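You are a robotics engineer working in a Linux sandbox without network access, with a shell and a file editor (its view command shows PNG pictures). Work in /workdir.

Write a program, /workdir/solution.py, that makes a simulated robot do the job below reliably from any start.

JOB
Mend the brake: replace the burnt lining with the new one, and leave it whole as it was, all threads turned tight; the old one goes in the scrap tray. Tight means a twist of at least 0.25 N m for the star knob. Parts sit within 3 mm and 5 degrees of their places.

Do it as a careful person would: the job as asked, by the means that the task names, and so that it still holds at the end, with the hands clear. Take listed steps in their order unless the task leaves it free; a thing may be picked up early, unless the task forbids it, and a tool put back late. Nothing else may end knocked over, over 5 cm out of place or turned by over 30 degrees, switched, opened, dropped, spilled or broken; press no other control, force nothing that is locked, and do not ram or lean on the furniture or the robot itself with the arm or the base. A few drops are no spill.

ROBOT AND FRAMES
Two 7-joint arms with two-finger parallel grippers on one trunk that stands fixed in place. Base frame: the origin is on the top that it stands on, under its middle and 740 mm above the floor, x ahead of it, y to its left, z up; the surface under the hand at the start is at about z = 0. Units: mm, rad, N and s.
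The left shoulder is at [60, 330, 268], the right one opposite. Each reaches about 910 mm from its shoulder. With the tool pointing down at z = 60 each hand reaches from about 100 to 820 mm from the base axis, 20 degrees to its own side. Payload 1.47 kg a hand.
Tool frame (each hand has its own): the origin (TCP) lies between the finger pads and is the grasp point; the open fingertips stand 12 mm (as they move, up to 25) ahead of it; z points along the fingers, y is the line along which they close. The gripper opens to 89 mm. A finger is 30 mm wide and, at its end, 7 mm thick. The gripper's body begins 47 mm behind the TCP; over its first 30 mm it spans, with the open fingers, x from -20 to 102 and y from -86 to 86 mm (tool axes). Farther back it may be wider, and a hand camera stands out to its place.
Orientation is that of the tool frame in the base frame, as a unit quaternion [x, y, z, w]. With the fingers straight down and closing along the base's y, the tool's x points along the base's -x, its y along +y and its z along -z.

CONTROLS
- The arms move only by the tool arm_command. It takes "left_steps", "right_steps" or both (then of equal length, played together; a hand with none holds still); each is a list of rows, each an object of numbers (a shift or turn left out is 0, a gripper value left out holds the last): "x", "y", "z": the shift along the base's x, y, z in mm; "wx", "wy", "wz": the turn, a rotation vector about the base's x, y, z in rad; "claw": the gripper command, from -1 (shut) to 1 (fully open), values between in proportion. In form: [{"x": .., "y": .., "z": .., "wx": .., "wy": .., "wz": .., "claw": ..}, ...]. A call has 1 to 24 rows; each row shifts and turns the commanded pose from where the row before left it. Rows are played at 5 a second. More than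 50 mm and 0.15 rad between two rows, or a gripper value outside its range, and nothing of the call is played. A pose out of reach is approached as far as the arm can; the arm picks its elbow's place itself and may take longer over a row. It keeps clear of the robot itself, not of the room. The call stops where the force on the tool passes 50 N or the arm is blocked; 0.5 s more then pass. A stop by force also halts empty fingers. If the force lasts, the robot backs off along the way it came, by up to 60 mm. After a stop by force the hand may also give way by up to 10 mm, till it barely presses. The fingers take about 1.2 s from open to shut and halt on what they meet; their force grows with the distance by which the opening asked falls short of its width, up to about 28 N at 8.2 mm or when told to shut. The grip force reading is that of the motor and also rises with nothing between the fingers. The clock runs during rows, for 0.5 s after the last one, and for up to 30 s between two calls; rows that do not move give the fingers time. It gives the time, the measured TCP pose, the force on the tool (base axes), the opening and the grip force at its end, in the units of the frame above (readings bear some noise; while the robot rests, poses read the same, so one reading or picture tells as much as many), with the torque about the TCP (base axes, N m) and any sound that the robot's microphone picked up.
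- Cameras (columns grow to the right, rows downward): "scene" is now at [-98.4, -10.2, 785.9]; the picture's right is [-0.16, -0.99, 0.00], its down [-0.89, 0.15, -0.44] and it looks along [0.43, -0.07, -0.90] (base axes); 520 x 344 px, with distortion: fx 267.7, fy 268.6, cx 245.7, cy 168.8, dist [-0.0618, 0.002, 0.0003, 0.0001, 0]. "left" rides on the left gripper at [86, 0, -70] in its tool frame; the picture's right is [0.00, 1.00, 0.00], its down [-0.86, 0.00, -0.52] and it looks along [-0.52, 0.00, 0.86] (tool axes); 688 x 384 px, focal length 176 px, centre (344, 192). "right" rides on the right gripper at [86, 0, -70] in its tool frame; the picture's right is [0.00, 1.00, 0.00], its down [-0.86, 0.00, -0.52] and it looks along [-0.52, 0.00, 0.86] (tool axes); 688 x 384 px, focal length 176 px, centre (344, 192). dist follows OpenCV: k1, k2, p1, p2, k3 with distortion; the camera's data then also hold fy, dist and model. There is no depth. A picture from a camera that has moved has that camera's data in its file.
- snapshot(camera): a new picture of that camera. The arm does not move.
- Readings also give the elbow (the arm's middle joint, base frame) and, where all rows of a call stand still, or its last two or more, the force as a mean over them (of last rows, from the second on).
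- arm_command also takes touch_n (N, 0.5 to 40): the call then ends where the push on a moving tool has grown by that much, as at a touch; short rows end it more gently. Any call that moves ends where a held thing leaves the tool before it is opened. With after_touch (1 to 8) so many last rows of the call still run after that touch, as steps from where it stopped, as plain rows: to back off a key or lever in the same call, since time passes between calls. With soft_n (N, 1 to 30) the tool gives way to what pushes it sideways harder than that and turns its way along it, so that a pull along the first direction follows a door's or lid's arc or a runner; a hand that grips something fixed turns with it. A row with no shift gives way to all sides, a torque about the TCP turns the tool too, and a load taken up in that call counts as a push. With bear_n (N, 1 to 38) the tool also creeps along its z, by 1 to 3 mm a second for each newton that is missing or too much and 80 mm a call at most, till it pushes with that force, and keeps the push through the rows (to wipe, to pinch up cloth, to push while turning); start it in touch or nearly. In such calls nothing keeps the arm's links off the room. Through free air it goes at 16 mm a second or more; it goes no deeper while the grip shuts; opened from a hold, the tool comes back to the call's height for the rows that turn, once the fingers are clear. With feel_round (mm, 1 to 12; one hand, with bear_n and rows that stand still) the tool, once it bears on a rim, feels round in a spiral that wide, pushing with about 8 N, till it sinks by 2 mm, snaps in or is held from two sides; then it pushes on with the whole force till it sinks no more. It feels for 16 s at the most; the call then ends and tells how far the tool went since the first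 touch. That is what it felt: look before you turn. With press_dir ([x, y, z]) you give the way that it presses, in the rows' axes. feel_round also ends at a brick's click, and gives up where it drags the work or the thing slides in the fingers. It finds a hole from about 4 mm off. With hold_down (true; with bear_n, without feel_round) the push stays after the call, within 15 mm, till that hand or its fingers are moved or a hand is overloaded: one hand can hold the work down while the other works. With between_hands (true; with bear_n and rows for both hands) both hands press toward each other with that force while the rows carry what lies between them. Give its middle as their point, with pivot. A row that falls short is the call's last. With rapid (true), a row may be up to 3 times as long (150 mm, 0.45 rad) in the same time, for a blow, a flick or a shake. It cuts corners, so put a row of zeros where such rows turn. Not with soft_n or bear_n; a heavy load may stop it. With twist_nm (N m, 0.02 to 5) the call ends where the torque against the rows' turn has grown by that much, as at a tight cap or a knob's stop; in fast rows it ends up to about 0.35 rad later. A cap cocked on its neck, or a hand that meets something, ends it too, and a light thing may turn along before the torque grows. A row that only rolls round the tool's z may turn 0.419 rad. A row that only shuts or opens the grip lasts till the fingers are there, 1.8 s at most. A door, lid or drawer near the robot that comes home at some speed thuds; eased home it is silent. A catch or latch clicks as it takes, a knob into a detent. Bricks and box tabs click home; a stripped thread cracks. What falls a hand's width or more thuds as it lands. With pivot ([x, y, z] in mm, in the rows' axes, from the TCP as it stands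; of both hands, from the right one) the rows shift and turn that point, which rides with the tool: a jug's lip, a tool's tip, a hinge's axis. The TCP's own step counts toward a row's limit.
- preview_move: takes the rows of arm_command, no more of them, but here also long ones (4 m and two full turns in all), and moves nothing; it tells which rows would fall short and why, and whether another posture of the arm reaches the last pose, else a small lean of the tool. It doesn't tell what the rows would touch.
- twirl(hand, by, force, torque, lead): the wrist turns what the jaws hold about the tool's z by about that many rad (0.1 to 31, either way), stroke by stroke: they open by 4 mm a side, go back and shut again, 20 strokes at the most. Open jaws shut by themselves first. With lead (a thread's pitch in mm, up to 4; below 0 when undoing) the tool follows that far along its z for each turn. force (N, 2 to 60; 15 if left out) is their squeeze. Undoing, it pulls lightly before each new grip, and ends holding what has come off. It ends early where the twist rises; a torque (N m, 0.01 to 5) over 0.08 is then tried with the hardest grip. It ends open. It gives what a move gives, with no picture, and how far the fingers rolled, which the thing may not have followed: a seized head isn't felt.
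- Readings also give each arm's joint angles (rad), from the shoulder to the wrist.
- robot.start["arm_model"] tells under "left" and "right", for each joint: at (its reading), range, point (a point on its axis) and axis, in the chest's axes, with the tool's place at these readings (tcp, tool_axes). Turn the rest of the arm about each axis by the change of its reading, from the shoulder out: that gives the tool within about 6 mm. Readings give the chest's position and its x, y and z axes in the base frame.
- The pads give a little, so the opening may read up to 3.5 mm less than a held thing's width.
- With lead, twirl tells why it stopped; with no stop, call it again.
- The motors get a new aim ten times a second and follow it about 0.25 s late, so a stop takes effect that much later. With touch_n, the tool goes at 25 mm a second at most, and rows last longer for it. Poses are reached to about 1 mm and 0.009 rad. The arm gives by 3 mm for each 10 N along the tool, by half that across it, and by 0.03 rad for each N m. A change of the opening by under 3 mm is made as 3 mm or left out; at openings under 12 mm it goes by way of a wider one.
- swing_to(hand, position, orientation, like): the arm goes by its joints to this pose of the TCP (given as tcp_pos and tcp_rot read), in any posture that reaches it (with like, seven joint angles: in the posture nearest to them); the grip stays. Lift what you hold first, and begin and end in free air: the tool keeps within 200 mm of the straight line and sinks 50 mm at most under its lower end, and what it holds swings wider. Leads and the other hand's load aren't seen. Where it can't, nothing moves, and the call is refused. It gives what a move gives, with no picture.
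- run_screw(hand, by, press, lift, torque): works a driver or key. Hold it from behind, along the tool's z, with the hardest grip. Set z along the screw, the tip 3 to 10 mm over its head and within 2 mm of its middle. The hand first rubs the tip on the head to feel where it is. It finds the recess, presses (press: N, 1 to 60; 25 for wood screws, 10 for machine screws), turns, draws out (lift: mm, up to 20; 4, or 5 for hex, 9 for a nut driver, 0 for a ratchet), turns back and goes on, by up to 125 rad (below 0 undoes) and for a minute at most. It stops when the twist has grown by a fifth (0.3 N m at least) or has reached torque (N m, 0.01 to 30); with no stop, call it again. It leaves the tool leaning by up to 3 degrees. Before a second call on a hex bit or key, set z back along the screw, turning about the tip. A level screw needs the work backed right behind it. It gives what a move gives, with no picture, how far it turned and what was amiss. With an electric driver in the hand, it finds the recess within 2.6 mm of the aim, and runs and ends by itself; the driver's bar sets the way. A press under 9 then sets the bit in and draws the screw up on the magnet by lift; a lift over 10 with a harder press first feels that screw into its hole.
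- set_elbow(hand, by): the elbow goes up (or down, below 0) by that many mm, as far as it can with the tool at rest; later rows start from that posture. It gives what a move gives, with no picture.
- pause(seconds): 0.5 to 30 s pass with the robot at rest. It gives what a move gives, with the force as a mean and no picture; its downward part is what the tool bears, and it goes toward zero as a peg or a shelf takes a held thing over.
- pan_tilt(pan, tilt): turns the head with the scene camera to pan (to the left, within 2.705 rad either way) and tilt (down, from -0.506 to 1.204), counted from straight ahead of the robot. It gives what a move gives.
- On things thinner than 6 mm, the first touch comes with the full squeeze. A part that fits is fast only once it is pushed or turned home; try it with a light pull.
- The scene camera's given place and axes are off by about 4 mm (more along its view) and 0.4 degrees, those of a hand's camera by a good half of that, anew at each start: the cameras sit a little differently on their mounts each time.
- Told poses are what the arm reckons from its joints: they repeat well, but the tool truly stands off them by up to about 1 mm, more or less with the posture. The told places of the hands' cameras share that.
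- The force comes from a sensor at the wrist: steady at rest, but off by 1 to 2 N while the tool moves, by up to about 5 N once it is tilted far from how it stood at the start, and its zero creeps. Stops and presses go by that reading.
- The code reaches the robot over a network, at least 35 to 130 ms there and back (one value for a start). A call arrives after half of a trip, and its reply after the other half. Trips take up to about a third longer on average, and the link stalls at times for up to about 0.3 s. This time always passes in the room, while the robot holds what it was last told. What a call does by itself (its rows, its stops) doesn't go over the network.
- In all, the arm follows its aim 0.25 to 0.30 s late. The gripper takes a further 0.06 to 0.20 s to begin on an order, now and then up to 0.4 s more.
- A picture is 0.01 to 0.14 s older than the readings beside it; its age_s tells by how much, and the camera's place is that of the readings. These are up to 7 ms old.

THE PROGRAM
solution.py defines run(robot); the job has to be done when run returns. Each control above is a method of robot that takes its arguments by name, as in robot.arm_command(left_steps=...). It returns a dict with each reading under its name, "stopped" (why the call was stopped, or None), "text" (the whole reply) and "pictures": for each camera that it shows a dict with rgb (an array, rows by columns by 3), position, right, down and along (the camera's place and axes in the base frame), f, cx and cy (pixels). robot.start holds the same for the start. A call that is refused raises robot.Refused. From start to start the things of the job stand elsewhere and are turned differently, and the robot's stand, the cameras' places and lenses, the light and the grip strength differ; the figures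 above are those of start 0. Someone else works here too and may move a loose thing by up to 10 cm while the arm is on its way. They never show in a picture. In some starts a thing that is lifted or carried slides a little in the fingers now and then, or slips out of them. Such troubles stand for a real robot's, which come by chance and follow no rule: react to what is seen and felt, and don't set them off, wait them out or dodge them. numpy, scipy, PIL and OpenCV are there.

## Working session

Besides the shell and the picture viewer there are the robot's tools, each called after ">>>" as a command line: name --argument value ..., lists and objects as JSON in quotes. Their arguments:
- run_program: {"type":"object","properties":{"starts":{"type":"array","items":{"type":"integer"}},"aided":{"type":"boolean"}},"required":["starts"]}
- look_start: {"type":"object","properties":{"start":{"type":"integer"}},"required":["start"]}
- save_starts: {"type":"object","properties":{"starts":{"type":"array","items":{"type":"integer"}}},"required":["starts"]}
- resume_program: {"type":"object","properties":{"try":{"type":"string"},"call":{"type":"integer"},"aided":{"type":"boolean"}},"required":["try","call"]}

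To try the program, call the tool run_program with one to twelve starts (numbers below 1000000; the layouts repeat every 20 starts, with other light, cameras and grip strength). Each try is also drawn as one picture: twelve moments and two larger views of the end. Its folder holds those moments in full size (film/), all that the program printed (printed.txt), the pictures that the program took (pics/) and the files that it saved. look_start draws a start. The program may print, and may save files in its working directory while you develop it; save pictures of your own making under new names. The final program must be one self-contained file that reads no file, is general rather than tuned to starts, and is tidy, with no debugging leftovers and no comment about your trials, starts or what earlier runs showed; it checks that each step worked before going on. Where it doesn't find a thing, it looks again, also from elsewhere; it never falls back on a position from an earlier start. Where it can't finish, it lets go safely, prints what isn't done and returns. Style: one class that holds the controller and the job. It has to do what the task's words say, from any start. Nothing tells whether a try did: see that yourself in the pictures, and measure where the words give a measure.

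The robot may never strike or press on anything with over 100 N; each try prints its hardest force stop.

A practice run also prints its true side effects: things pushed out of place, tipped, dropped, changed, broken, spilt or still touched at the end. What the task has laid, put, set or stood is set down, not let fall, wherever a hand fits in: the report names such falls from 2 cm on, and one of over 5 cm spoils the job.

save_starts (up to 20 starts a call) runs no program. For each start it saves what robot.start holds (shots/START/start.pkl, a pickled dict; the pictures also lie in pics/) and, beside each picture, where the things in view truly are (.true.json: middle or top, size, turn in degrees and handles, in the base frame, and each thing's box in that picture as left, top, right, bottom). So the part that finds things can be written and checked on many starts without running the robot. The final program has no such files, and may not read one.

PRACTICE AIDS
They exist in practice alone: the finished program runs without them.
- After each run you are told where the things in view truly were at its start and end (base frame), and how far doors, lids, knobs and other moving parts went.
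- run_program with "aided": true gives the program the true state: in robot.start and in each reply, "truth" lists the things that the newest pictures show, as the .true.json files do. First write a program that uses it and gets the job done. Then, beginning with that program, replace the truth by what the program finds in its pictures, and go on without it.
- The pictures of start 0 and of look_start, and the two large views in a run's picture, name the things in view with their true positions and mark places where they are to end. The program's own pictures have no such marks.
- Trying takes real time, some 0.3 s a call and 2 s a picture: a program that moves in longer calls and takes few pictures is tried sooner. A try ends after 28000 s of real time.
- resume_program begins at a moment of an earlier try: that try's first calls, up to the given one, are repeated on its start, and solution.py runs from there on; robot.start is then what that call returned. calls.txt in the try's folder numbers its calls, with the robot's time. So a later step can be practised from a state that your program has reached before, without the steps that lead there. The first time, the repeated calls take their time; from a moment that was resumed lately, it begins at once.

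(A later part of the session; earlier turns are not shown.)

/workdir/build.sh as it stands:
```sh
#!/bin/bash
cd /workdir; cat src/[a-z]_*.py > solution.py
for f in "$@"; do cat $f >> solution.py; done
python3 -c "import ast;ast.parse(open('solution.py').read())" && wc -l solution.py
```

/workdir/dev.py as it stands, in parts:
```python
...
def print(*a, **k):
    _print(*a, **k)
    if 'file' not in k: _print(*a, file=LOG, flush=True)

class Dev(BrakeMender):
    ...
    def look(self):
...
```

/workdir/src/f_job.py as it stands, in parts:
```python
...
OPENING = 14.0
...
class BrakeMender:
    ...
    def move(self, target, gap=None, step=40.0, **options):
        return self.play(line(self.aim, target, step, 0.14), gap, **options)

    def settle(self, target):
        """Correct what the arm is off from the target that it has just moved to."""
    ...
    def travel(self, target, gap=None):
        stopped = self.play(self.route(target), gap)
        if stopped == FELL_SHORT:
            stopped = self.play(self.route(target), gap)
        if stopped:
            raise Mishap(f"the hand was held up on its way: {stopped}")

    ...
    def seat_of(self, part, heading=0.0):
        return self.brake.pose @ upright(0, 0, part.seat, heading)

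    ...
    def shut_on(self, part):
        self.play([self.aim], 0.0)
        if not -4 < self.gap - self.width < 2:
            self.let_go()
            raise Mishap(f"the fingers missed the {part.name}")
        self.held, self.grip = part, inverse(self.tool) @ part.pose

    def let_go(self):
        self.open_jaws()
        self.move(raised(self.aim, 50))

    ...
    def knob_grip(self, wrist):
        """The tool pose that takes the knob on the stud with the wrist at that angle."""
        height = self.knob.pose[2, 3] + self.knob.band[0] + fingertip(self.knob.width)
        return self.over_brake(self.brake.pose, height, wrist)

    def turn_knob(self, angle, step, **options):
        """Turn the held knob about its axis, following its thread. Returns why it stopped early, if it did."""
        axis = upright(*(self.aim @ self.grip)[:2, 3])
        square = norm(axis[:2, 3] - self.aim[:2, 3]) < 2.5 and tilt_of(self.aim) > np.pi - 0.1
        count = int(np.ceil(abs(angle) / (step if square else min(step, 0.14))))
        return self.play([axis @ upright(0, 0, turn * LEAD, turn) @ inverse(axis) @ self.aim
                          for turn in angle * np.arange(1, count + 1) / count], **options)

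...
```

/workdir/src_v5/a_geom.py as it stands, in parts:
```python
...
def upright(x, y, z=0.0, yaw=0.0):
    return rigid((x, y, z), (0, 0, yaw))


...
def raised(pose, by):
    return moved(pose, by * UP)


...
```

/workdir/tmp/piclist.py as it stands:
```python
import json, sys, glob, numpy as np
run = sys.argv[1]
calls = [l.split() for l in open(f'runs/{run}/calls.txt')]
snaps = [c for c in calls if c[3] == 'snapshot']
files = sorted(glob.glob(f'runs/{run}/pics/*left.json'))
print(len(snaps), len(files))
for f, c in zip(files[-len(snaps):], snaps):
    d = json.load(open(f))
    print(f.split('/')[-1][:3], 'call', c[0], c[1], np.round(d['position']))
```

>>> run_program --starts '[140,141,142,143,144,145,146,147,148,149,150,151]'

```text
start 140: the program ran to its end; ended at 664 s after 371 calls; force stops 0; side effects: none; picture: runs/055_start140/film.png
truly, at the start (base frame, mm): lining middle [195.0, 112.0, 6.0], turned 125.0 degrees; brake disc middle [310.0, 100.0, 58.0], turned -90.0 degrees; lining middle [322.0, 100.0, 69.0], turned -90.0 degrees; spring plate middle [310.0, 100.0, 91.0], turned -90.0 degrees; star knob middle [310.0, 100.0, 119.0], turned -90.0 degrees; burnt lining middle [322.0, 100.0, 46.0], turned -90.0 degrees; scrap top [358.0, -197.0, 4.0], turned -107.0 degrees; brake leaflet middle [572.0, 149.0, 133.0], turned -103.0 degrees; scrap tray middle [358.0, -197.0, 13.0], turned -107.0 degrees
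truly, at the end (base frame, mm): lining middle [321.0, 100.0, 46.0], turned -91.0 degrees; brake disc middle [310.0, 100.0, 57.0], turned -1.0 degrees; lining middle [322.0, 100.0, 69.0], turned -90.0 degrees; spring plate middle [310.0, 99.0, 91.0], turned -88.0 degrees; star knob middle [310.0, 100.0, 119.0], turned 103.0 degrees; burnt lining middle [359.0, -200.0, 10.0], turned -174.0 degrees; scrap top [358.0, -197.0, 4.0], turned -107.0 degrees; brake leaflet middle [572.0, 149.0, 133.0], turned -103.0 degrees
Trying again: the upper lining slipped out of the fingers.
Trying again: the star knob slipped out of the fingers.
The brake is mended.

start 141: the program ran to its end; ended at 620 s after 369 calls; force stops 0; side effects: none; picture: runs/055_start141/film.png
truly, at the start (base frame, mm): lining middle [279.0, 207.0, 6.0], turned 61.0 degrees; brake disc middle [310.0, 50.0, 58.0], turned -90.0 degrees; lining middle [322.0, 50.0, 69.0], turned -90.0 degrees; spring plate middle [310.0, 50.0, 91.0], turned -90.0 degrees; star knob middle [310.0, 50.0, 119.0], turned -90.0 degrees; burnt lining middle [322.0, 50.0, 46.0], turned -90.0 degrees; scrap top [454.0, -218.0, 4.0], turned -73.0 degrees; scrap tray middle [454.0, -218.0, 13.0], turned -73.0 degrees; brake leaflet middle [642.0, 112.0, 133.0], turned -104.0 degrees
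truly, at the end (base frame, mm): lining middle [321.0, 50.0, 46.0], turned -91.0 degrees; brake disc middle [310.0, 50.0, 57.0], turned -89.0 degrees; lining middle [322.0, 50.0, 69.0], turned -90.0 degrees; spring plate middle [310.0, 49.0, 91.0], turned -62.0 degrees; star knob middle [310.0, 50.0, 119.0], turned 84.0 degrees; burnt lining middle [455.0, -220.0, 10.0], turned -141.0 degrees; scrap top [454.0, -218.0, 4.0], turned -73.0 degrees; brake leaflet middle [642.0, 112.0, 133.0], turned -104.0 degrees
Trying again: the brake disc is not where it was.
The brake is mended.

start 142: the program ran to its end; ended at 756 s after 428 calls; force stops 0; side effects: none; picture: runs/055_start142/film.png
truly, at the start (base frame, mm): lining middle [125.0, 180.0, 6.0], turned -51.0 degrees; brake disc middle [260.0, 150.0, 58.0], turned -90.0 degrees; lining middle [272.0, 150.0, 69.0], turned -90.0 degrees; spring plate middle [260.0, 150.0, 91.0], turned -90.0 degrees; star knob middle [260.0, 150.0, 119.0], turned -90.0 degrees; burnt lining middle [272.0, 150.0, 46.0], turned -90.0 degrees; scrap top [187.0, 0.0, 4.0], turned -121.0 degrees; brake leaflet middle [522.0, 94.0, 133.0], turned -91.0 degrees; scrap tray middle [187.0, 0.0, 13.0], turned -121.0 degrees
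truly, at the end (base frame, mm): lining middle [271.0, 150.0, 46.0], turned -91.0 degrees; brake disc middle [260.0, 150.0, 57.0], turned -180.0 degrees; lining middle [271.0, 150.0, 69.0], turned -90.0 degrees; spring plate middle [259.0, 150.0, 91.0], turned -59.0 degrees; star knob middle [260.0, 150.0, 119.0], turned -39.0 degrees; burnt lining middle [187.0, -2.0, 10.0], turned 148.0 degrees; scrap top [187.0, 0.0, 4.0], turned -121.0 degrees; brake leaflet middle [522.0, 94.0, 133.0], turned -91.0 degrees; scrap tray middle [187.0, 0.0, 13.0], turned -121.0 degrees
Trying again: the brake disc slipped out of the fingers.
The brake is mended.

start 143: the program ran to its end; ended at 660 s after 367 calls; force stops 0; side effects: none; picture: runs/055_start143/film.png
truly, at the start (base frame, mm): lining middle [212.0, 223.0, 6.0], turned -65.0 degrees; brake disc middle [260.0, 100.0, 58.0], turned -90.0 degrees; lining middle [272.0, 100.0, 69.0], turned -90.0 degrees; spring plate middle [260.0, 100.0, 91.0], turned -90.0 degrees; star knob middle [260.0, 100.0, 119.0], turned -90.0 degrees; burnt lining middle [272.0, 100.0, 46.0], turned -90.0 degrees; scrap top [214.0, -81.0, 4.0], turned -78.0 degrees; brake leaflet middle [545.0, -25.0, 133.0], turned -79.0 degrees; scrap tray middle [214.0, -81.0, 13.0], turned -78.0 degrees
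truly, at the end (base frame, mm): lining middle [271.0, 100.0, 46.0], turned -90.0 degrees; brake disc middle [260.0, 100.0, 57.0], turned -90.0 degrees; lining middle [272.0, 100.0, 69.0], turned -90.0 degrees; spring plate middle [259.0, 99.0, 91.0], turned -61.0 degrees; star knob middle [260.0, 100.0, 119.0], turned 63.0 degrees; burnt lining middle [213.0, -83.0, 10.0], turned -168.0 degrees; scrap top [214.0, -81.0, 4.0], turned -78.0 degrees; scrap tray middle [214.0, -81.0, 13.0], turned -78.0 degrees; brake leaflet middle [545.0, -25.0, 133.0], turned -79.0 degrees
The brake is mended.

start 144: the program ran to its end; ended at 624 s after 346 calls; force stops 0; side effects: none; picture: runs/055_start144/film.png
truly, at the start (base frame, mm): lining middle [229.0, 134.0, 6.0], turned -50.0 degrees; brake disc middle [310.0, 50.0, 58.0], turned -90.0 degrees; lining middle [322.0, 50.0, 69.0], turned -90.0 degrees; spring plate middle [310.0, 50.0, 91.0], turned -90.0 degrees; star knob middle [310.0, 50.0, 119.0], turned -90.0 degrees; burnt lining middle [322.0, 50.0, 46.0], turned -90.0 degrees; scrap top [268.0, -128.0, 4.0], turned -121.0 degrees; scrap tray middle [268.0, -128.0, 13.0], turned -121.0 degrees; brake leaflet middle [593.0, 32.0, 133.0], turned -101.0 degrees
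truly, at the end (base frame, mm): lining middle [322.0, 50.0, 46.0], turned -91.0 degrees; brake disc middle [310.0, 50.0, 57.0], turned -89.0 degrees; lining middle [322.0, 50.0, 69.0], turned -90.0 degrees; spring plate middle [311.0, 49.0, 91.0], turned -64.0 degrees; star knob middle [310.0, 50.0, 119.0], turned 75.0 degrees; burnt lining middle [269.0, -129.0, 10.0], turned -144.0 degrees; scrap top [268.0, -128.0, 4.0], turned -121.0 degrees; brake leaflet middle [593.0, 32.0, 133.0], turned -101.0 degrees; scrap tray middle [268.0, -128.0, 13.0], turned -121.0 degrees
The brake is mended.

start 145: the program ran to its end; ended at 679 s after 379 calls; force stops 0; side effects: none; picture: runs/055_start145/film.png
truly, at the start (base frame, mm): lining middle [181.0, 319.0, 6.0], turned -133.0 degrees; brake disc middle [310.0, 100.0, 58.0], turned -90.0 degrees; lining middle [322.0, 100.0, 69.0], turned -90.0 degrees; spring plate middle [310.0, 100.0, 91.0], turned -90.0 degrees; star knob middle [310.0, 100.0, 119.0], turned -90.0 degrees; burnt lining middle [322.0, 100.0, 46.0], turned -90.0 degrees; scrap top [230.0, -153.0, 4.0], turned -104.0 degrees; scrap tray middle [230.0, -153.0, 13.0], turned -104.0 degrees; brake leaflet middle [645.0, 89.0, 133.0], turned -79.0 degrees
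truly, at the end (base frame, mm): lining middle [321.0, 100.0, 46.0], turned -90.0 degrees; brake disc middle [310.0, 100.0, 57.0], turned -90.0 degrees; lining middle [321.0, 99.0, 69.0], turned -90.0 degrees; spring plate middle [310.0, 99.0, 91.0], turned -91.0 degrees; star knob middle [310.0, 100.0, 119.0], turned 76.0 degrees; burnt lining middle [230.0, -155.0, 10.0], turned -171.0 degrees; scrap top [230.0, -153.0, 4.0], turned -104.0 degrees; brake leaflet middle [645.0, 89.0, 133.0], turned -79.0 degrees; scrap tray middle [230.0, -153.0, 13.0], turned -104.0 degrees
The brake is mended.

start 146: the program ran to its end; ended at 648 s after 383 calls; force stops 0; side effects: none; picture: runs/055_start146/film.png
truly, at the start (base frame, mm): lining middle [406.0, 141.0, 6.0], turned -40.0 degrees; brake disc middle [260.0, 0.0, 58.0], turned -90.0 degrees; lining middle [272.0, 0.0, 69.0], turned -90.0 degrees; spring plate middle [260.0, 0.0, 91.0], turned -90.0 degrees; star knob middle [260.0, 0.0, 119.0], turned -90.0 degrees; burnt lining middle [272.0, 0.0, 46.0], turned -90.0 degrees; scrap top [227.0, -278.0, 4.0], turned -80.0 degrees; brake leaflet middle [616.0, -17.0, 133.0], turned -89.0 degrees; scrap tray middle [227.0, -278.0, 13.0], turned -80.0 degrees
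truly, at the end (base frame, mm): lining middle [271.0, 0.0, 46.0], turned -90.0 degrees; brake disc middle [260.0, 0.0, 57.0], turned 2.0 degrees; lining middle [271.0, 0.0, 69.0], turned -90.0 degrees; spring plate middle [260.0, -1.0, 91.0], turned -89.0 degrees; star knob middle [260.0, 0.0, 119.0], turned 84.0 degrees; burnt lining middle [227.0, -279.0, 10.0], turned -80.0 degrees; scrap top [227.0, -278.0, 4.0], turned -80.0 degrees; brake leaflet middle [616.0, -17.0, 133.0], turned -89.0 degrees; scrap tray middle [227.0, -278.0, 13.0], turned -80.0 degrees
Trying again: the fingers met something on the way to the upper lining.
The brake is mended.

start 147: the program ran to its end; ended at 612 s after 357 calls; force stops 0; side effects: none; picture: runs/055_start147/film.png
truly, at the start (base frame, mm): lining middle [283.0, 294.0, 6.0], turned -123.0 degrees; brake disc middle [310.0, 50.0, 58.0], turned -90.0 degrees; lining middle [322.0, 50.0, 69.0], turned -90.0 degrees; spring plate middle [310.0, 50.0, 91.0], turned -90.0 degrees; star knob middle [310.0, 50.0, 119.0], turned -90.0 degrees; burnt lining middle [322.0, 50.0, 46.0], turned -90.0 degrees; scrap top [301.0, -167.0, 4.0], turned -109.0 degrees; brake leaflet middle [560.0, 54.0, 133.0], turned -98.0 degrees; scrap tray middle [301.0, -167.0, 13.0], turned -109.0 degrees
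truly, at the end (base frame, mm): lining middle [321.0, 50.0, 46.0], turned -90.0 degrees; brake disc middle [310.0, 50.0, 57.0], turned -90.0 degrees; lining middle [321.0, 50.0, 69.0], turned -90.0 degrees; spring plate middle [311.0, 50.0, 91.0], turned -105.0 degrees; star knob middle [310.0, 50.0, 119.0], turned 79.0 degrees; burnt lining middle [302.0, -168.0, 10.0], turned -110.0 degrees; scrap top [301.0, -167.0, 4.0], turned -109.0 degrees; brake leaflet middle [560.0, 54.0, 133.0], turned -98.0 degrees; scrap tray middle [301.0, -167.0, 13.0], turned -109.0 degrees
Trying again: the brake disc is not where it was.
The brake is mended.

start 148: the program ran to its end; ended at 661 s after 390 calls; force stops 0; side effects: none; picture: runs/055_start148/film.png
truly, at the start (base frame, mm): lining middle [413.0, 184.0, 6.0], turned -37.0 degrees; brake disc middle [310.0, 50.0, 58.0], turned -90.0 degrees; lining middle [322.0, 50.0, 69.0], turned -90.0 degrees; spring plate middle [310.0, 50.0, 91.0], turned -90.0 degrees; star knob middle [310.0, 50.0, 119.0], turned -90.0 degrees; burnt lining middle [322.0, 50.0, 46.0], turned -90.0 degrees; scrap top [203.0, -200.0, 4.0], turned -129.0 degrees; brake leaflet middle [580.0, 82.0, 133.0], turned -90.0 degrees; scrap tray middle [203.0, -200.0, 13.0], turned -129.0 degrees
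truly, at the end (base frame, mm): lining middle [322.0, 50.0, 46.0], turned -90.0 degrees; brake disc middle [310.0, 50.0, 57.0], turned 0.0 degrees; lining middle [322.0, 50.0, 69.0], turned -90.0 degrees; spring plate middle [309.0, 50.0, 91.0], turned -93.0 degrees; star knob middle [310.0, 50.0, 119.0], turned 74.0 degrees; burnt lining middle [203.0, -200.0, 10.0], turned -128.0 degrees; scrap top [203.0, -200.0, 4.0], turned -129.0 degrees; brake leaflet middle [580.0, 82.0, 133.0], turned -90.0 degrees; scrap tray middle [203.0, -200.0, 13.0], turned -129.0 degrees
Trying again: the star knob slipped out of the fingers.
Trying again: the spring plate slipped out of the fingers.
Trying again: the brake disc slipped out of the fingers.
The brake is mended.

start 149: the program ran to its end; ended at 599 s after 338 calls; force stops 0; side effects: none; picture: runs/055_start149/film.png
truly, at the start (base frame, mm): lining middle [307.0, 268.0, 6.0], turned 83.0 degrees; brake disc middle [310.0, 100.0, 58.0], turned -90.0 degrees; lining middle [322.0, 100.0, 69.0], turned -90.0 degrees; spring plate middle [310.0, 100.0, 91.0], turned -90.0 degrees; star knob middle [310.0, 100.0, 119.0], turned -90.0 degrees; burnt lining middle [322.0, 100.0, 46.0], turned -90.0 degrees; scrap top [226.0, -163.0, 4.0], turned -123.0 degrees; brake leaflet middle [556.0, 127.0, 133.0], turned -92.0 degrees; scrap tray middle [226.0, -163.0, 13.0], turned -123.0 degrees
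truly, at the end (base frame, mm): lining middle [320.0, 100.0, 46.0], turned -90.0 degrees; brake disc middle [310.0, 100.0, 57.0], turned -91.0 degrees; lining middle [322.0, 100.0, 69.0], turned -90.0 degrees; spring plate middle [311.0, 99.0, 91.0], turned -90.0 degrees; star knob middle [310.0, 100.0, 119.0], turned 93.0 degrees; burnt lining middle [227.0, -164.0, 10.0], turned 170.0 degrees; scrap top [226.0, -163.0, 4.0], turned -123.0 degrees; brake leaflet middle [556.0, 127.0, 133.0], turned -92.0 degrees; scrap tray middle [226.0, -163.0, 13.0], turned -123.0 degrees
The brake is mended.

start 150: the program ran to its end; ended at 608 s after 348 calls; force stops 0; side effects: none; picture: runs/055_start150/film.png
truly, at the start (base frame, mm): lining middle [268.0, 143.0, 6.0], turned 127.0 degrees; brake disc middle [310.0, 50.0, 58.0], turned -90.0 degrees; lining middle [322.0, 50.0, 69.0], turned -90.0 degrees; spring plate middle [310.0, 50.0, 91.0], turned -90.0 degrees; star knob middle [310.0, 50.0, 119.0], turned -90.0 degrees; burnt lining middle [322.0, 50.0, 46.0], turned -90.0 degrees; scrap top [202.0, -193.0, 4.0], turned -87.0 degrees; scrap tray middle [202.0, -193.0, 13.0], turned -87.0 degrees; brake leaflet middle [690.0, -4.0, 133.0], turned -93.0 degrees
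truly, at the end (base frame, mm): lining middle [321.0, 50.0, 46.0], turned -89.0 degrees; brake disc middle [310.0, 50.0, 57.0], turned -90.0 degrees; lining middle [321.0, 50.0, 69.0], turned -90.0 degrees; spring plate middle [310.0, 50.0, 91.0], turned -88.0 degrees; star knob middle [310.0, 50.0, 119.0], turned 86.0 degrees; burnt lining middle [202.0, -195.0, 10.0], turned -110.0 degrees; scrap top [202.0, -193.0, 4.0], turned -87.0 degrees; scrap tray middle [202.0, -193.0, 13.0], turned -87.0 degrees
The brake is mended.

start 151: the program ran to its end; ended at 660 s after 395 calls; force stops 0; side effects: none; picture: runs/055_start151/film.png
truly, at the start (base frame, mm): lining middle [327.0, 181.0, 6.0], turned 130.0 degrees; brake disc middle [310.0, 50.0, 58.0], turned -90.0 degrees; lining middle [322.0, 50.0, 69.0], turned -90.0 degrees; spring plate middle [310.0, 50.0, 91.0], turned -90.0 degrees; star knob middle [310.0, 50.0, 119.0], turned -90.0 degrees; burnt lining middle [322.0, 50.0, 46.0], turned -90.0 degrees; scrap top [308.0, -149.0, 4.0], turned -124.0 degrees; scrap tray middle [308.0, -149.0, 13.0], turned -124.0 degrees; brake leaflet middle [620.0, -53.0, 133.0], turned -84.0 degrees
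truly, at the end (base frame, mm): lining middle [321.0, 50.0, 46.0], turned -90.0 degrees; brake disc middle [310.0, 50.0, 57.0], turned -89.0 degrees; lining middle [322.0, 50.0, 69.0], turned -90.0 degrees; spring plate middle [310.0, 50.0, 91.0], turned -58.0 degrees; star knob middle [310.0, 50.0, 119.0], turned 72.0 degrees; burnt lining middle [309.0, -149.0, 10.0], turned 145.0 degrees; scrap top [308.0, -149.0, 4.0], turned -124.0 degrees; scrap tray middle [308.0, -149.0, 13.0], turned -124.0 degrees; brake leaflet middle [620.0, -53.0, 133.0], turned -84.0 degrees
Trying again: the upper lining is not where it was.
Trying again: the star knob slipped out of the fingers.
The brake is mended.
```

```bash
cd /workdir && tail -22 runs/055_start142/calls.txt | tr '\n' ';'; cat > tmp/r3.py <<'E'


def run(robot):
    d = Dev(robot); d.SAVE = False
    d.look()
    def knob():
        d.look()
        t = [t for t in d.truth if t['name'] == 'star knob'][0]
        return t
    t = [t for t in d.truth if t['name'] == 'star knob']
    print(t)
    d.brake.pose = upright(*t[0]['centre'][:2])
    d.knob.pose = d.seat_of(d.knob); d.width = d.knob.width
    tool = d.knob_grip(1.5)
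    d.travel(raised(tool, 50), d.width + OPENING)
    d.move(tool); d.settle(tool)
    d.shut_on(d.knob)
    for i in range(9):
        print(i, 'twist', d.reading['left_wrist_torque'][2], 'knob yaw', knob()['yaw'])
        d.turn_knob(-0.02, 0.02)
E
./build.sh dev.py tmp/r3.py
```

```text
407 727.5 s arm_command;408 730.8 s arm_command;409 732.5 s arm_command;410 735.0 s arm_command;411 737.0 s arm_command;412 737.9 s arm_command;413 738.8 s arm_command;414 739.8 s arm_command;415 740.8 s arm_command;416 741.7 s arm_command;417 742.5 s arm_command;418 743.4 s arm_command;419 744.3 s arm_command;420 745.2 s arm_command;421 746.8 s arm_command;422 747.7 s arm_command;423 748.6 s arm_command;424 749.4 s arm_command;425 751.9 s arm_command;426 753.0 s arm_command;427 753.1 s snapshot;428 755.6 s arm_command;1667 solution.py
```

>>> resume_program --try "055_start142" --call 427 --aided true

```text
start 142: the program ran to its end; ended at 768 s after 22 calls; force stops 0; side effects: rb wheel is still touched; picture: runs/056_start142/film.png
truly, at the start (base frame, mm): lining middle [125.0, 180.0, 6.0], turned -51.0 degrees; brake disc middle [260.0, 150.0, 58.0], turned -90.0 degrees; lining middle [272.0, 150.0, 69.0], turned -90.0 degrees; spring plate middle [260.0, 150.0, 91.0], turned -90.0 degrees; star knob middle [260.0, 150.0, 119.0], turned -90.0 degrees; burnt lining middle [272.0, 150.0, 46.0], turned -90.0 degrees; scrap top [187.0, 0.0, 4.0], turned -121.0 degrees; brake leaflet middle [522.0, 94.0, 133.0], turned -91.0 degrees; scrap tray middle [187.0, 0.0, 13.0], turned -121.0 degrees
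truly, at the end (base frame, mm): lining middle [271.0, 150.0, 46.0], turned -91.0 degrees; brake disc middle [260.0, 150.0, 57.0], turned -180.0 degrees; lining middle [271.0, 150.0, 69.0], turned -90.0 degrees; spring plate middle [259.0, 150.0, 91.0], turned -59.0 degrees; star knob middle [260.0, 150.0, 119.0], turned -41.0 degrees; burnt lining middle [187.0, -2.0, 10.0], turned 148.0 degrees; scrap top [187.0, 0.0, 4.0], turned -121.0 degrees; scrap tray middle [187.0, 0.0, 13.0], turned -121.0 degrees; brake leaflet middle [522.0, 94.0, 133.0], turned -91.0 degrees
[{'name': 'star knob', 'centre': [260.0, 150.0, 119.0], 'size': [46.0, 46.0, 24.0], 'yaw': -39.0, 'tilt': 0, 'foot_top_z': [107.0, 131.0]}]
0 twist -0.09 knob yaw -39.0
1 twist 0.27 knob yaw -39.0
2 twist 0.28 knob yaw -39.0
3 twist 0.38 knob yaw -39.0
4 twist 0.53 knob yaw -39.0
5 twist 0.56 knob yaw -39.0
6 twist 0.64 knob yaw -39.0
7 twist 0.66 knob yaw -40.0
8 twist 0.47 knob yaw -40.0
```

>>> resume_program --try "055_start140" --call 370 --aided true

```text
start 140: the program ran to its end; ended at 678 s after 24 calls; force stops 0; side effects: rb wheel is still touched; picture: runs/057_start140/film.png
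truly, at the start (base frame, mm): lining middle [195.0, 112.0, 6.0], turned 125.0 degrees; brake disc middle [310.0, 100.0, 58.0], turned -90.0 degrees; lining middle [322.0, 100.0, 69.0], turned -90.0 degrees; spring plate middle [310.0, 100.0, 91.0], turned -90.0 degrees; star knob middle [310.0, 100.0, 119.0], turned -90.0 degrees; burnt lining middle [322.0, 100.0, 46.0], turned -90.0 degrees; scrap top [358.0, -197.0, 4.0], turned -107.0 degrees; brake leaflet middle [572.0, 149.0, 133.0], turned -103.0 degrees; scrap tray middle [358.0, -197.0, 13.0], turned -107.0 degrees
truly, at the end (base frame, mm): lining middle [321.0, 100.0, 46.0], turned -91.0 degrees; brake disc middle [310.0, 100.0, 57.0], turned -1.0 degrees; lining middle [322.0, 100.0, 69.0], turned -90.0 degrees; spring plate middle [310.0, 99.0, 91.0], turned -88.0 degrees; star knob middle [310.0, 100.0, 119.0], turned 98.0 degrees; burnt lining middle [359.0, -200.0, 10.0], turned -174.0 degrees; scrap top [358.0, -197.0, 4.0], turned -107.0 degrees; brake leaflet middle [572.0, 149.0, 133.0], turned -103.0 degrees; scrap tray middle [358.0, -197.0, 13.0], turned -107.0 degrees
[{'name': 'star knob', 'centre': [310.0, 100.0, 119.0], 'size': [46.0, 46.0, 24.0], 'yaw': 103.0, 'tilt': 0, 'foot_top_z': [107.0, 131.0]}]
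0 twist -0.13 knob yaw 103.0
1 twist 0.46 knob yaw 103.0
2 twist 0.47 knob yaw 102.0
3 twist 0.35 knob yaw 101.0
4 twist 0.41 knob yaw 100.0
5 twist 0.39 knob yaw 100.0
6 twist 0.48 knob yaw 99.0
7 twist 0.66 knob yaw 99.0
8 twist 0.56 knob yaw 98.0
```

```bash
cd /workdir && python3 tmp/piclist.py 055_start146 | sed -n 15,52p | tr '\n' ';'
```

```text
120 call 98 207.4 [286. 213. 148.];127 call 104 214.4 [289. 213. 153.];132 call 108 220.9 [311. -68. 219.];141 call 116 233.9 [ 306. -200.  141.];147 call 122 240.9 [ 305. -200.  146.];151 call 126 245.7 [344.  -0. 208.];160 call 134 259.9 [450. -60. 141.];167 call 140 266.8 [452. -61. 145.];171 call 144 272.0 [343.   0. 196.];180 call 152 286.0 [ 438. -125.  140.];187 call 158 293.2 [ 438. -120.  145.];191 call 162 298.1 [367. -29. 137.];201 call 171 313.2 [ 325. -289.  117.];202 call 172 313.7 [ 326. -289.  117.];208 call 178 320.8 [ 326. -290.  101.];213 call 182 327.2 [450. 198. 144.];221 call 190 340.3 [344.   0. 226.];225 call 193 344.8 [344.  -1. 170.];232 call 200 353.6 [343.  -1. 193.];236 call 204 359.8 [ 355. -211.  144.];245 call 212 373.0 [343.  -3. 226.];250 call 217 379.1 [345.  -3. 170.];257 call 223 385.0 [346.  -1. 171.];263 call 229 391.0 [340.  -1. 175.];269 call 235 396.8 [339.   3. 176.];275 call 241 402.9 [333.  -5. 181.];283 call 248 412.0 [332.  -1. 207.];287 call 252 416.9 [452. -61. 144.];295 call 259 427.6 [382. -86. 247.];298 call 262 431.9 [477.   9. 248.];301 call 265 438.1 [474.  44. 247.];304 call 268 442.2 [384. -56. 247.];307 call 271 448.9 [364.   4. 144.];316 call 279 460.8 [183. -43. 226.];321 call 284 467.1 [182. -44. 169.];329 call 291 474.9 [182. -43. 209.];333 call 295 480.7 [ 284. -212.  145.];341 call 303 492.6 [292. -78. 226.];
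```

```bash
cd /workdir && cp final_055.py solution.py
```

```text
(no output)
```

>>> run_program --starts '[152,153,154,155,156,157,158,159,162,163,166,169]'

```text
start 152: the program ran to its end; ended at 616 s after 354 calls; force stops 0; side effects: none; picture: runs/058_start152/film.png
truly, at the start (base frame, mm): lining middle [209.0, 369.0, 6.0], turned -63.0 degrees; brake disc middle [260.0, 50.0, 58.0], turned -90.0 degrees; lining middle [272.0, 50.0, 69.0], turned -90.0 degrees; spring plate middle [260.0, 50.0, 91.0], turned -90.0 degrees; star knob middle [260.0, 50.0, 119.0], turned -90.0 degrees; burnt lining middle [272.0, 50.0, 46.0], turned -90.0 degrees; scrap top [224.0, -209.0, 4.0], turned -113.0 degrees; brake leaflet middle [541.0, -54.0, 133.0], turned -90.0 degrees; scrap tray middle [224.0, -209.0, 13.0], turned -113.0 degrees
truly, at the end (base frame, mm): lining middle [271.0, 50.0, 46.0], turned -90.0 degrees; brake disc middle [260.0, 50.0, 57.0], turned -89.0 degrees; lining middle [272.0, 50.0, 69.0], turned -90.0 degrees; spring plate middle [260.0, 49.0, 91.0], turned -89.0 degrees; star knob middle [260.0, 50.0, 119.0], turned 79.0 degrees; burnt lining middle [224.0, -210.0, 10.0], turned -113.0 degrees; scrap top [224.0, -209.0, 4.0], turned -113.0 degrees; brake leaflet middle [541.0, -54.0, 133.0], turned -90.0 degrees; scrap tray middle [224.0, -209.0, 13.0], turned -113.0 degrees
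The brake is mended.

start 153: the program ran to its end; ended at 687 s after 394 calls; force stops 0; side effects: none; picture: runs/058_start153/film.png
truly, at the start (base frame, mm): lining middle [333.0, 169.0, 6.0], turned 140.0 degrees; brake disc middle [310.0, 50.0, 58.0], turned -90.0 degrees; lining middle [322.0, 50.0, 69.0], turned -90.0 degrees; spring plate middle [310.0, 50.0, 91.0], turned -90.0 degrees; star knob middle [310.0, 50.0, 119.0], turned -90.0 degrees; burnt lining middle [322.0, 50.0, 46.0], turned -90.0 degrees; scrap top [384.0, -162.0, 4.0], turned -58.0 degrees; scrap tray middle [384.0, -162.0, 13.0], turned -58.0 degrees; brake leaflet middle [629.0, 105.0, 133.0], turned -99.0 degrees
truly, at the end (base frame, mm): lining middle [321.0, 50.0, 46.0], turned -90.0 degrees; brake disc middle [310.0, 50.0, 57.0], turned 91.0 degrees; lining middle [321.0, 50.0, 69.0], turned -91.0 degrees; spring plate middle [311.0, 49.0, 91.0], turned -105.0 degrees; star knob middle [310.0, 50.0, 119.0], turned 75.0 degrees; burnt lining middle [386.0, -162.0, 10.0], turned -125.0 degrees; scrap top [384.0, -162.0, 4.0], turned -58.0 degrees; scrap tray middle [384.0, -162.0, 13.0], turned -58.0 degrees; brake leaflet middle [629.0, 105.0, 133.0], turned -99.0 degrees
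Trying again: the upper lining slipped out of the fingers.
Trying again: the spring plate slipped out of the fingers.
The brake is mended.

start 154: the program ran to its end; ended at 628 s after 366 calls; force stops 0; side effects: none; picture: runs/058_start154/film.png
truly, at the start (base frame, mm): lining middle [171.0, 241.0, 6.0], turned 21.0 degrees; brake disc middle [310.0, 50.0, 58.0], turned -90.0 degrees; lining middle [322.0, 50.0, 69.0], turned -90.0 degrees; spring plate middle [310.0, 50.0, 91.0], turned -90.0 degrees; star knob middle [310.0, 50.0, 119.0], turned -90.0 degrees; burnt lining middle [322.0, 50.0, 46.0], turned -90.0 degrees; scrap top [315.0, -266.0, 4.0], turned -111.0 degrees; brake leaflet middle [602.0, -58.0, 133.0], turned -104.0 degrees; scrap tray middle [315.0, -266.0, 13.0], turned -111.0 degrees
truly, at the end (base frame, mm): lining middle [321.0, 50.0, 46.0], turned -90.0 degrees; brake disc middle [310.0, 50.0, 57.0], turned 0.0 degrees; lining middle [322.0, 50.0, 69.0], turned -90.0 degrees; spring plate middle [310.0, 49.0, 91.0], turned -88.0 degrees; star knob middle [310.0, 50.0, 119.0], turned 73.0 degrees; burnt lining middle [315.0, -267.0, 10.0], turned -111.0 degrees; scrap top [315.0, -266.0, 4.0], turned -111.0 degrees; brake leaflet middle [602.0, -58.0, 133.0], turned -104.0 degrees
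The brake is mended.

start 155: the program ran to its end; ended at 647 s after 397 calls; force stops 0; side effects: none; picture: runs/058_start155/film.png
truly, at the start (base frame, mm): lining middle [451.0, 112.0, 6.0], turned 155.0 degrees; brake disc middle [310.0, 50.0, 58.0], turned -90.0 degrees; lining middle [322.0, 50.0, 69.0], turned -90.0 degrees; spring plate middle [310.0, 50.0, 91.0], turned -90.0 degrees; star knob middle [310.0, 50.0, 119.0], turned -90.0 degrees; burnt lining middle [322.0, 50.0, 46.0], turned -90.0 degrees; scrap top [239.0, -112.0, 4.0], turned -118.0 degrees; scrap tray middle [239.0, -112.0, 13.0], turned -118.0 degrees; brake leaflet middle [659.0, 181.0, 133.0], turned -97.0 degrees
truly, at the end (base frame, mm): lining middle [321.0, 50.0, 46.0], turned -90.0 degrees; brake disc middle [310.0, 50.0, 57.0], turned -89.0 degrees; lining middle [322.0, 50.0, 69.0], turned -90.0 degrees; spring plate middle [310.0, 50.0, 91.0], turned -93.0 degrees; star knob middle [310.0, 50.0, 119.0], turned 96.0 degrees; burnt lining middle [240.0, -113.0, 10.0], turned -121.0 degrees; scrap top [239.0, -112.0, 4.0], turned -118.0 degrees; scrap tray middle [239.0, -112.0, 13.0], turned -118.0 degrees
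Trying again: the fingers missed the new lining.
Trying again: the star knob slipped out of the fingers.
The brake is mended.

start 156: the program ran to its end; ended at 599 s after 348 calls; force stops 0; side effects: none; picture: runs/058_start156/film.png
truly, at the start (base frame, mm): lining middle [261.0, 235.0, 6.0], turned 103.0 degrees; brake disc middle [310.0, 50.0, 58.0], turned -90.0 degrees; lining middle [322.0, 50.0, 69.0], turned -90.0 degrees; spring plate middle [310.0, 50.0, 91.0], turned -90.0 degrees; star knob middle [310.0, 50.0, 119.0], turned -90.0 degrees; burnt lining middle [322.0, 50.0, 46.0], turned -90.0 degrees; scrap top [289.0, -231.0, 4.0], turned -78.0 degrees; brake leaflet middle [575.0, 4.0, 133.0], turned -109.0 degrees; scrap tray middle [289.0, -231.0, 13.0], turned -78.0 degrees
truly, at the end (base frame, mm): lining middle [320.0, 50.0, 46.0], turned -90.0 degrees; brake disc middle [310.0, 50.0, 57.0], turned -90.0 degrees; lining middle [322.0, 50.0, 69.0], turned -90.0 degrees; spring plate middle [310.0, 49.0, 91.0], turned -106.0 degrees; star knob middle [310.0, 50.0, 119.0], turned 87.0 degrees; burnt lining middle [289.0, -232.0, 10.0], turned -145.0 degrees; scrap top [289.0, -231.0, 4.0], turned -78.0 degrees; brake leaflet middle [575.0, 4.0, 133.0], turned -109.0 degrees; scrap tray middle [289.0, -231.0, 13.0], turned -78.0 degrees
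The brake is mended.

start 157: the program ran to its end; ended at 699 s after 418 calls; force stops 0; side effects: none; picture: runs/058_start157/film.png
truly, at the start (base frame, mm): lining middle [154.0, 241.0, 6.0], turned -36.0 degrees; brake disc middle [310.0, 50.0, 58.0], turned -90.0 degrees; lining middle [322.0, 50.0, 69.0], turned -90.0 degrees; spring plate middle [310.0, 50.0, 91.0], turned -90.0 degrees; star knob middle [310.0, 50.0, 119.0], turned -90.0 degrees; burnt lining middle [322.0, 50.0, 46.0], turned -90.0 degrees; scrap top [214.0, -167.0, 4.0], turned -96.0 degrees; brake leaflet middle [624.0, 61.0, 133.0], turned -103.0 degrees; scrap tray middle [214.0, -167.0, 13.0], turned -96.0 degrees
truly, at the end (base frame, mm): lining middle [321.0, 50.0, 46.0], turned -90.0 degrees; brake disc middle [310.0, 50.0, 57.0], turned 0.0 degrees; lining middle [322.0, 50.0, 69.0], turned -89.0 degrees; spring plate middle [310.0, 50.0, 91.0], turned -105.0 degrees; star knob middle [310.0, 50.0, 119.0], turned 78.0 degrees; burnt lining middle [214.0, -169.0, 10.0], turned 174.0 degrees; scrap top [214.0, -167.0, 4.0], turned -96.0 degrees; brake leaflet middle [624.0, 61.0, 133.0], turned -103.0 degrees; scrap tray middle [214.0, -167.0, 13.0], turned -96.0 degrees
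Trying again: the fingers missed the new lining.
The brake is mended.

start 158: the program ran to its end; ended at 631 s after 356 calls; force stops 0; side effects: none; picture: runs/058_start158/film.png
truly, at the start (base frame, mm): lining middle [200.0, 266.0, 6.0], turned 8.0 degrees; brake disc middle [310.0, 150.0, 58.0], turned -90.0 degrees; lining middle [322.0, 150.0, 69.0], turned -90.0 degrees; spring plate middle [310.0, 150.0, 91.0], turned -90.0 degrees; star knob middle [310.0, 150.0, 119.0], turned -90.0 degrees; burnt lining middle [322.0, 150.0, 46.0], turned -90.0 degrees; scrap top [366.0, -163.0, 4.0], turned -127.0 degrees; brake leaflet middle [582.0, 214.0, 133.0], turned -75.0 degrees; scrap tray middle [366.0, -163.0, 13.0], turned -127.0 degrees
truly, at the end (base frame, mm): lining middle [321.0, 150.0, 46.0], turned -90.0 degrees; brake disc middle [310.0, 150.0, 57.0], turned -90.0 degrees; lining middle [322.0, 150.0, 69.0], turned -90.0 degrees; spring plate middle [311.0, 150.0, 91.0], turned -4.0 degrees; star knob middle [310.0, 150.0, 119.0], turned 85.0 degrees; burnt lining middle [366.0, -163.0, 10.0], turned 165.0 degrees; scrap top [366.0, -163.0, 4.0], turned -127.0 degrees; brake leaflet middle [582.0, 214.0, 133.0], turned -75.0 degrees
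The brake is mended.

start 159: the program ran to its end; ended at 654 s after 410 calls; force stops 0; side effects: none; picture: runs/058_start159/film.png
truly, at the start (base frame, mm): lining middle [403.0, 138.0, 6.0], turned -35.0 degrees; brake disc middle [310.0, 150.0, 58.0], turned -90.0 degrees; lining middle [322.0, 150.0, 69.0], turned -90.0 degrees; spring plate middle [310.0, 150.0, 91.0], turned -90.0 degrees; star knob middle [310.0, 150.0, 119.0], turned -90.0 degrees; burnt lining middle [322.0, 150.0, 46.0], turned -90.0 degrees; scrap top [301.0, -140.0, 4.0], turned -114.0 degrees; brake leaflet middle [640.0, 201.0, 133.0], turned -77.0 degrees; scrap tray middle [301.0, -140.0, 13.0], turned -114.0 degrees
truly, at the end (base frame, mm): lining middle [321.0, 150.0, 46.0], turned -90.0 degrees; brake disc middle [310.0, 150.0, 57.0], turned -90.0 degrees; lining middle [322.0, 150.0, 69.0], turned -91.0 degrees; spring plate middle [310.0, 150.0, 91.0], turned -134.0 degrees; star knob middle [310.0, 150.0, 119.0], turned 72.0 degrees; burnt lining middle [301.0, -142.0, 10.0], turned 156.0 degrees; scrap top [301.0, -140.0, 4.0], turned -114.0 degrees; brake leaflet middle [640.0, 201.0, 133.0], turned -77.0 degrees
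The brake is mended.

start 162: the program ran to its end; ended at 689 s after 396 calls; force stops 0; side effects: none; picture: runs/058_start162/film.png
truly, at the start (base frame, mm): lining middle [125.0, 180.0, 6.0], turned -51.0 degrees; brake disc middle [260.0, 150.0, 58.0], turned -90.0 degrees; lining middle [272.0, 150.0, 69.0], turned -90.0 degrees; spring plate middle [260.0, 150.0, 91.0], turned -90.0 degrees; star knob middle [260.0, 150.0, 119.0], turned -90.0 degrees; burnt lining middle [272.0, 150.0, 46.0], turned -90.0 degrees; scrap top [187.0, 0.0, 4.0], turned -121.0 degrees; brake leaflet middle [522.0, 94.0, 133.0], turned -91.0 degrees; scrap tray middle [187.0, 0.0, 13.0], turned -121.0 degrees
truly, at the end (base frame, mm): lining middle [271.0, 150.0, 46.0], turned -91.0 degrees; brake disc middle [260.0, 150.0, 57.0], turned 2.0 degrees; lining middle [272.0, 150.0, 69.0], turned -90.0 degrees; spring plate middle [260.0, 149.0, 91.0], turned -62.0 degrees; star knob middle [260.0, 150.0, 119.0], turned -38.0 degrees; burnt lining middle [187.0, -1.0, 10.0], turned 149.0 degrees; scrap top [187.0, 0.0, 4.0], turned -121.0 degrees; brake leaflet middle [522.0, 94.0, 133.0], turned -91.0 degrees; scrap tray middle [187.0, 0.0, 13.0], turned -121.0 degrees
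Trying again: the fingers missed the new lining.
The brake is mended.

start 163: the program ran to its end; ended at 645 s after 381 calls; force stops 0; side effects: none; picture: runs/058_start163/film.png
truly, at the start (base frame, mm): lining middle [212.0, 223.0, 6.0], turned -65.0 degrees; brake disc middle [260.0, 100.0, 58.0], turned -90.0 degrees; lining middle [272.0, 100.0, 69.0], turned -90.0 degrees; spring plate middle [260.0, 100.0, 91.0], turned -90.0 degrees; star knob middle [260.0, 100.0, 119.0], turned -90.0 degrees; burnt lining middle [272.0, 100.0, 46.0], turned -90.0 degrees; scrap top [214.0, -81.0, 4.0], turned -78.0 degrees; brake leaflet middle [545.0, -25.0, 133.0], turned -79.0 degrees; scrap tray middle [214.0, -81.0, 13.0], turned -78.0 degrees
truly, at the end (base frame, mm): lining middle [271.0, 100.0, 46.0], turned -90.0 degrees; brake disc middle [260.0, 100.0, 57.0], turned -90.0 degrees; lining middle [271.0, 100.0, 69.0], turned -90.0 degrees; spring plate middle [261.0, 100.0, 91.0], turned -34.0 degrees; star knob middle [260.0, 100.0, 119.0], turned 54.0 degrees; burnt lining middle [214.0, -83.0, 10.0], turned -168.0 degrees; scrap top [214.0, -81.0, 4.0], turned -78.0 degrees; scrap tray middle [214.0, -81.0, 13.0], turned -78.0 degrees; brake leaflet middle [545.0, -25.0, 133.0], turned -79.0 degrees
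The brake is mended.

start 166: the program ran to its end; ended at 604 s after 352 calls; force stops 0; side effects: none; picture: runs/058_start166/film.png
truly, at the start (base frame, mm): lining middle [406.0, 141.0, 6.0], turned -40.0 degrees; brake disc middle [260.0, 0.0, 58.0], turned -90.0 degrees; lining middle [272.0, 0.0, 69.0], turned -90.0 degrees; spring plate middle [260.0, 0.0, 91.0], turned -90.0 degrees; star knob middle [260.0, 0.0, 119.0], turned -90.0 degrees; burnt lining middle [272.0, 0.0, 46.0], turned -90.0 degrees; scrap top [227.0, -278.0, 4.0], turned -80.0 degrees; brake leaflet middle [616.0, -17.0, 133.0], turned -89.0 degrees; scrap tray middle [227.0, -278.0, 13.0], turned -80.0 degrees
truly, at the end (base frame, mm): lining middle [270.0, 0.0, 46.0], turned -90.0 degrees; brake disc middle [260.0, 0.0, 57.0], turned 0.0 degrees; lining middle [272.0, 0.0, 69.0], turned -90.0 degrees; spring plate middle [260.0, -1.0, 91.0], turned -90.0 degrees; star knob middle [260.0, 0.0, 119.0], turned 86.0 degrees; burnt lining middle [228.0, -278.0, 10.0], turned -80.0 degrees; scrap top [227.0, -278.0, 4.0], turned -80.0 degrees; brake leaflet middle [616.0, -17.0, 133.0], turned -89.0 degrees; scrap tray middle [227.0, -278.0, 13.0], turned -80.0 degrees
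Trying again: the brake disc slipped out of the fingers.
The brake is mended.

start 169: the program ran to its end; ended at 602 s after 338 calls; force stops 0; side effects: none; picture: runs/058_start169/film.png
truly, at the start (base frame, mm): lining middle [307.0, 268.0, 6.0], turned 83.0 degrees; brake disc middle [310.0, 100.0, 58.0], turned -90.0 degrees; lining middle [322.0, 100.0, 69.0], turned -90.0 degrees; spring plate middle [310.0, 100.0, 91.0], turned -90.0 degrees; star knob middle [310.0, 100.0, 119.0], turned -90.0 degrees; burnt lining middle [322.0, 100.0, 46.0], turned -90.0 degrees; scrap top [226.0, -163.0, 4.0], turned -123.0 degrees; brake leaflet middle [556.0, 127.0, 133.0], turned -92.0 degrees; scrap tray middle [226.0, -163.0, 13.0], turned -123.0 degrees
truly, at the end (base frame, mm): lining middle [320.0, 100.0, 46.0], turned -90.0 degrees; brake disc middle [310.0, 100.0, 57.0], turned -89.0 degrees; lining middle [322.0, 100.0, 69.0], turned -90.0 degrees; spring plate middle [311.0, 99.0, 91.0], turned -62.0 degrees; star knob middle [310.0, 100.0, 119.0], turned 69.0 degrees; burnt lining middle [224.0, -164.0, 10.0], turned 170.0 degrees; scrap top [226.0, -163.0, 4.0], turned -123.0 degrees; brake leaflet middle [556.0, 127.0, 133.0], turned -92.0 degrees; scrap tray middle [226.0, -163.0, 13.0], turned -123.0 degrees
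The brake is mended.
```

```bash
cd /workdir && cat > tmp/r3.py <<'E'


def run(robot):
    d = Dev(robot); d.SAVE = False
    def knob():
        d.look()
        return [t for t in d.truth if t['name'] == 'star knob'][0]
    t = knob()
    d.brake.pose = upright(*t['centre'][:2])
    d.knob.pose = d.seat_of(d.knob); d.width = d.knob.width
    tool = d.knob_grip(1.5)
    d.travel(raised(tool, 50), d.width + OPENING)
    d.move(tool); d.settle(tool)
    zero = robot.pause(seconds=0.5)['left_wrist_torque'][2]
    d.shut_on(d.knob)
    out = []
    for i in range(14):
        out.append(f"{d.reading['left_wrist_torque'][2] - zero:.2f}/{knob()['yaw'] - t['yaw']:.0f}")
        if float(out[-1].split('/')[1]) <= -3: break
        d.turn_knob(-0.015, 0.015)
    print('twist/knob turned:', *out)
    d.let_go()
E
./build.sh dev.py tmp/r3.py
```

```text
1669 solution.py
```

>>> resume_program --try "058_start155" --call 396 --aided true

```text
start 155: the program ran to its end; ended at 660 s after 22 calls; force stops 0; side effects: none; picture: runs/059_start155/film.png
truly, at the start (base frame, mm): lining middle [451.0, 112.0, 6.0], turned 155.0 degrees; brake disc middle [310.0, 50.0, 58.0], turned -90.0 degrees; lining middle [322.0, 50.0, 69.0], turned -90.0 degrees; spring plate middle [310.0, 50.0, 91.0], turned -90.0 degrees; star knob middle [310.0, 50.0, 119.0], turned -90.0 degrees; burnt lining middle [322.0, 50.0, 46.0], turned -90.0 degrees; scrap top [239.0, -112.0, 4.0], turned -118.0 degrees; scrap tray middle [239.0, -112.0, 13.0], turned -118.0 degrees; brake leaflet middle [659.0, 181.0, 133.0], turned -97.0 degrees
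truly, at the end (base frame, mm): lining middle [321.0, 50.0, 46.0], turned -90.0 degrees; brake disc middle [310.0, 50.0, 57.0], turned -89.0 degrees; lining middle [322.0, 50.0, 69.0], turned -90.0 degrees; spring plate middle [310.0, 50.0, 91.0], turned -93.0 degrees; star knob middle [310.0, 50.0, 119.0], turned 93.0 degrees; burnt lining middle [240.0, -113.0, 10.0], turned -121.0 degrees; scrap top [239.0, -112.0, 4.0], turned -118.0 degrees; scrap tray middle [239.0, -112.0, 13.0], turned -118.0 degrees; brake leaflet middle [659.0, 181.0, 133.0], turned -97.0 degrees
twist/knob turned: -0.31/1 0.53/0 0.56/0 0.58/0 0.28/-1 0.53/-2 0.42/-2 0.46/-3
```

>>> resume_program --try "058_start156" --call 347 --aided true

```text
start 156: the program ran to its end; ended at 622 s after 35 calls; force stops 0; side effects: none; picture: runs/060_start156/film.png
truly, at the start (base frame, mm): lining middle [261.0, 235.0, 6.0], turned 103.0 degrees; brake disc middle [310.0, 50.0, 58.0], turned -90.0 degrees; lining middle [322.0, 50.0, 69.0], turned -90.0 degrees; spring plate middle [310.0, 50.0, 91.0], turned -90.0 degrees; star knob middle [310.0, 50.0, 119.0], turned -90.0 degrees; burnt lining middle [322.0, 50.0, 46.0], turned -90.0 degrees; scrap top [289.0, -231.0, 4.0], turned -78.0 degrees; brake leaflet middle [575.0, 4.0, 133.0], turned -109.0 degrees; scrap tray middle [289.0, -231.0, 13.0], turned -78.0 degrees
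truly, at the end (base frame, mm): lining middle [320.0, 50.0, 46.0], turned -90.0 degrees; brake disc middle [310.0, 50.0, 57.0], turned -90.0 degrees; lining middle [322.0, 50.0, 69.0], turned -90.0 degrees; spring plate middle [310.0, 49.0, 91.0], turned -106.0 degrees; star knob middle [310.0, 50.0, 119.0], turned 84.0 degrees; burnt lining middle [289.0, -232.0, 10.0], turned -145.0 degrees; scrap top [289.0, -231.0, 4.0], turned -78.0 degrees; brake leaflet middle [575.0, 4.0, 133.0], turned -109.0 degrees; scrap tray middle [289.0, -231.0, 13.0], turned -78.0 degrees
twist/knob turned: 0.05/0 0.12/0 0.22/0 0.37/-1 0.29/-1 0.29/-1 0.40/-1 0.31/-1 0.04/-1 0.44/-2 0.40/-2 0.37/-2 0.43/-2 0.44/-2
```

>>> resume_program --try "058_start158" --call 355 --aided true

```text
start 158: the program ran to its end; ended at 644 s after 20 calls; force stops 0; side effects: none; picture: runs/061_start158/film.png
truly, at the start (base frame, mm): lining middle [200.0, 266.0, 6.0], turned 8.0 degrees; brake disc middle [310.0, 150.0, 58.0], turned -90.0 degrees; lining middle [322.0, 150.0, 69.0], turned -90.0 degrees; spring plate middle [310.0, 150.0, 91.0], turned -90.0 degrees; star knob middle [310.0, 150.0, 119.0], turned -90.0 degrees; burnt lining middle [322.0, 150.0, 46.0], turned -90.0 degrees; scrap top [366.0, -163.0, 4.0], turned -127.0 degrees; brake leaflet middle [582.0, 214.0, 133.0], turned -75.0 degrees; scrap tray middle [366.0, -163.0, 13.0], turned -127.0 degrees
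truly, at the end (base frame, mm): lining middle [321.0, 150.0, 46.0], turned -90.0 degrees; brake disc middle [310.0, 150.0, 57.0], turned -90.0 degrees; lining middle [322.0, 150.0, 69.0], turned -90.0 degrees; spring plate middle [311.0, 150.0, 91.0], turned -4.0 degrees; star knob middle [310.0, 150.0, 119.0], turned 82.0 degrees; burnt lining middle [366.0, -163.0, 10.0], turned 165.0 degrees; scrap top [366.0, -163.0, 4.0], turned -127.0 degrees; brake leaflet middle [582.0, 214.0, 133.0], turned -75.0 degrees; scrap tray middle [366.0, -163.0, 13.0], turned -127.0 degrees
twist/knob turned: 0.03/0 0.37/0 0.31/-1 0.50/-1 0.39/-1 0.51/-2 0.51/-3
```

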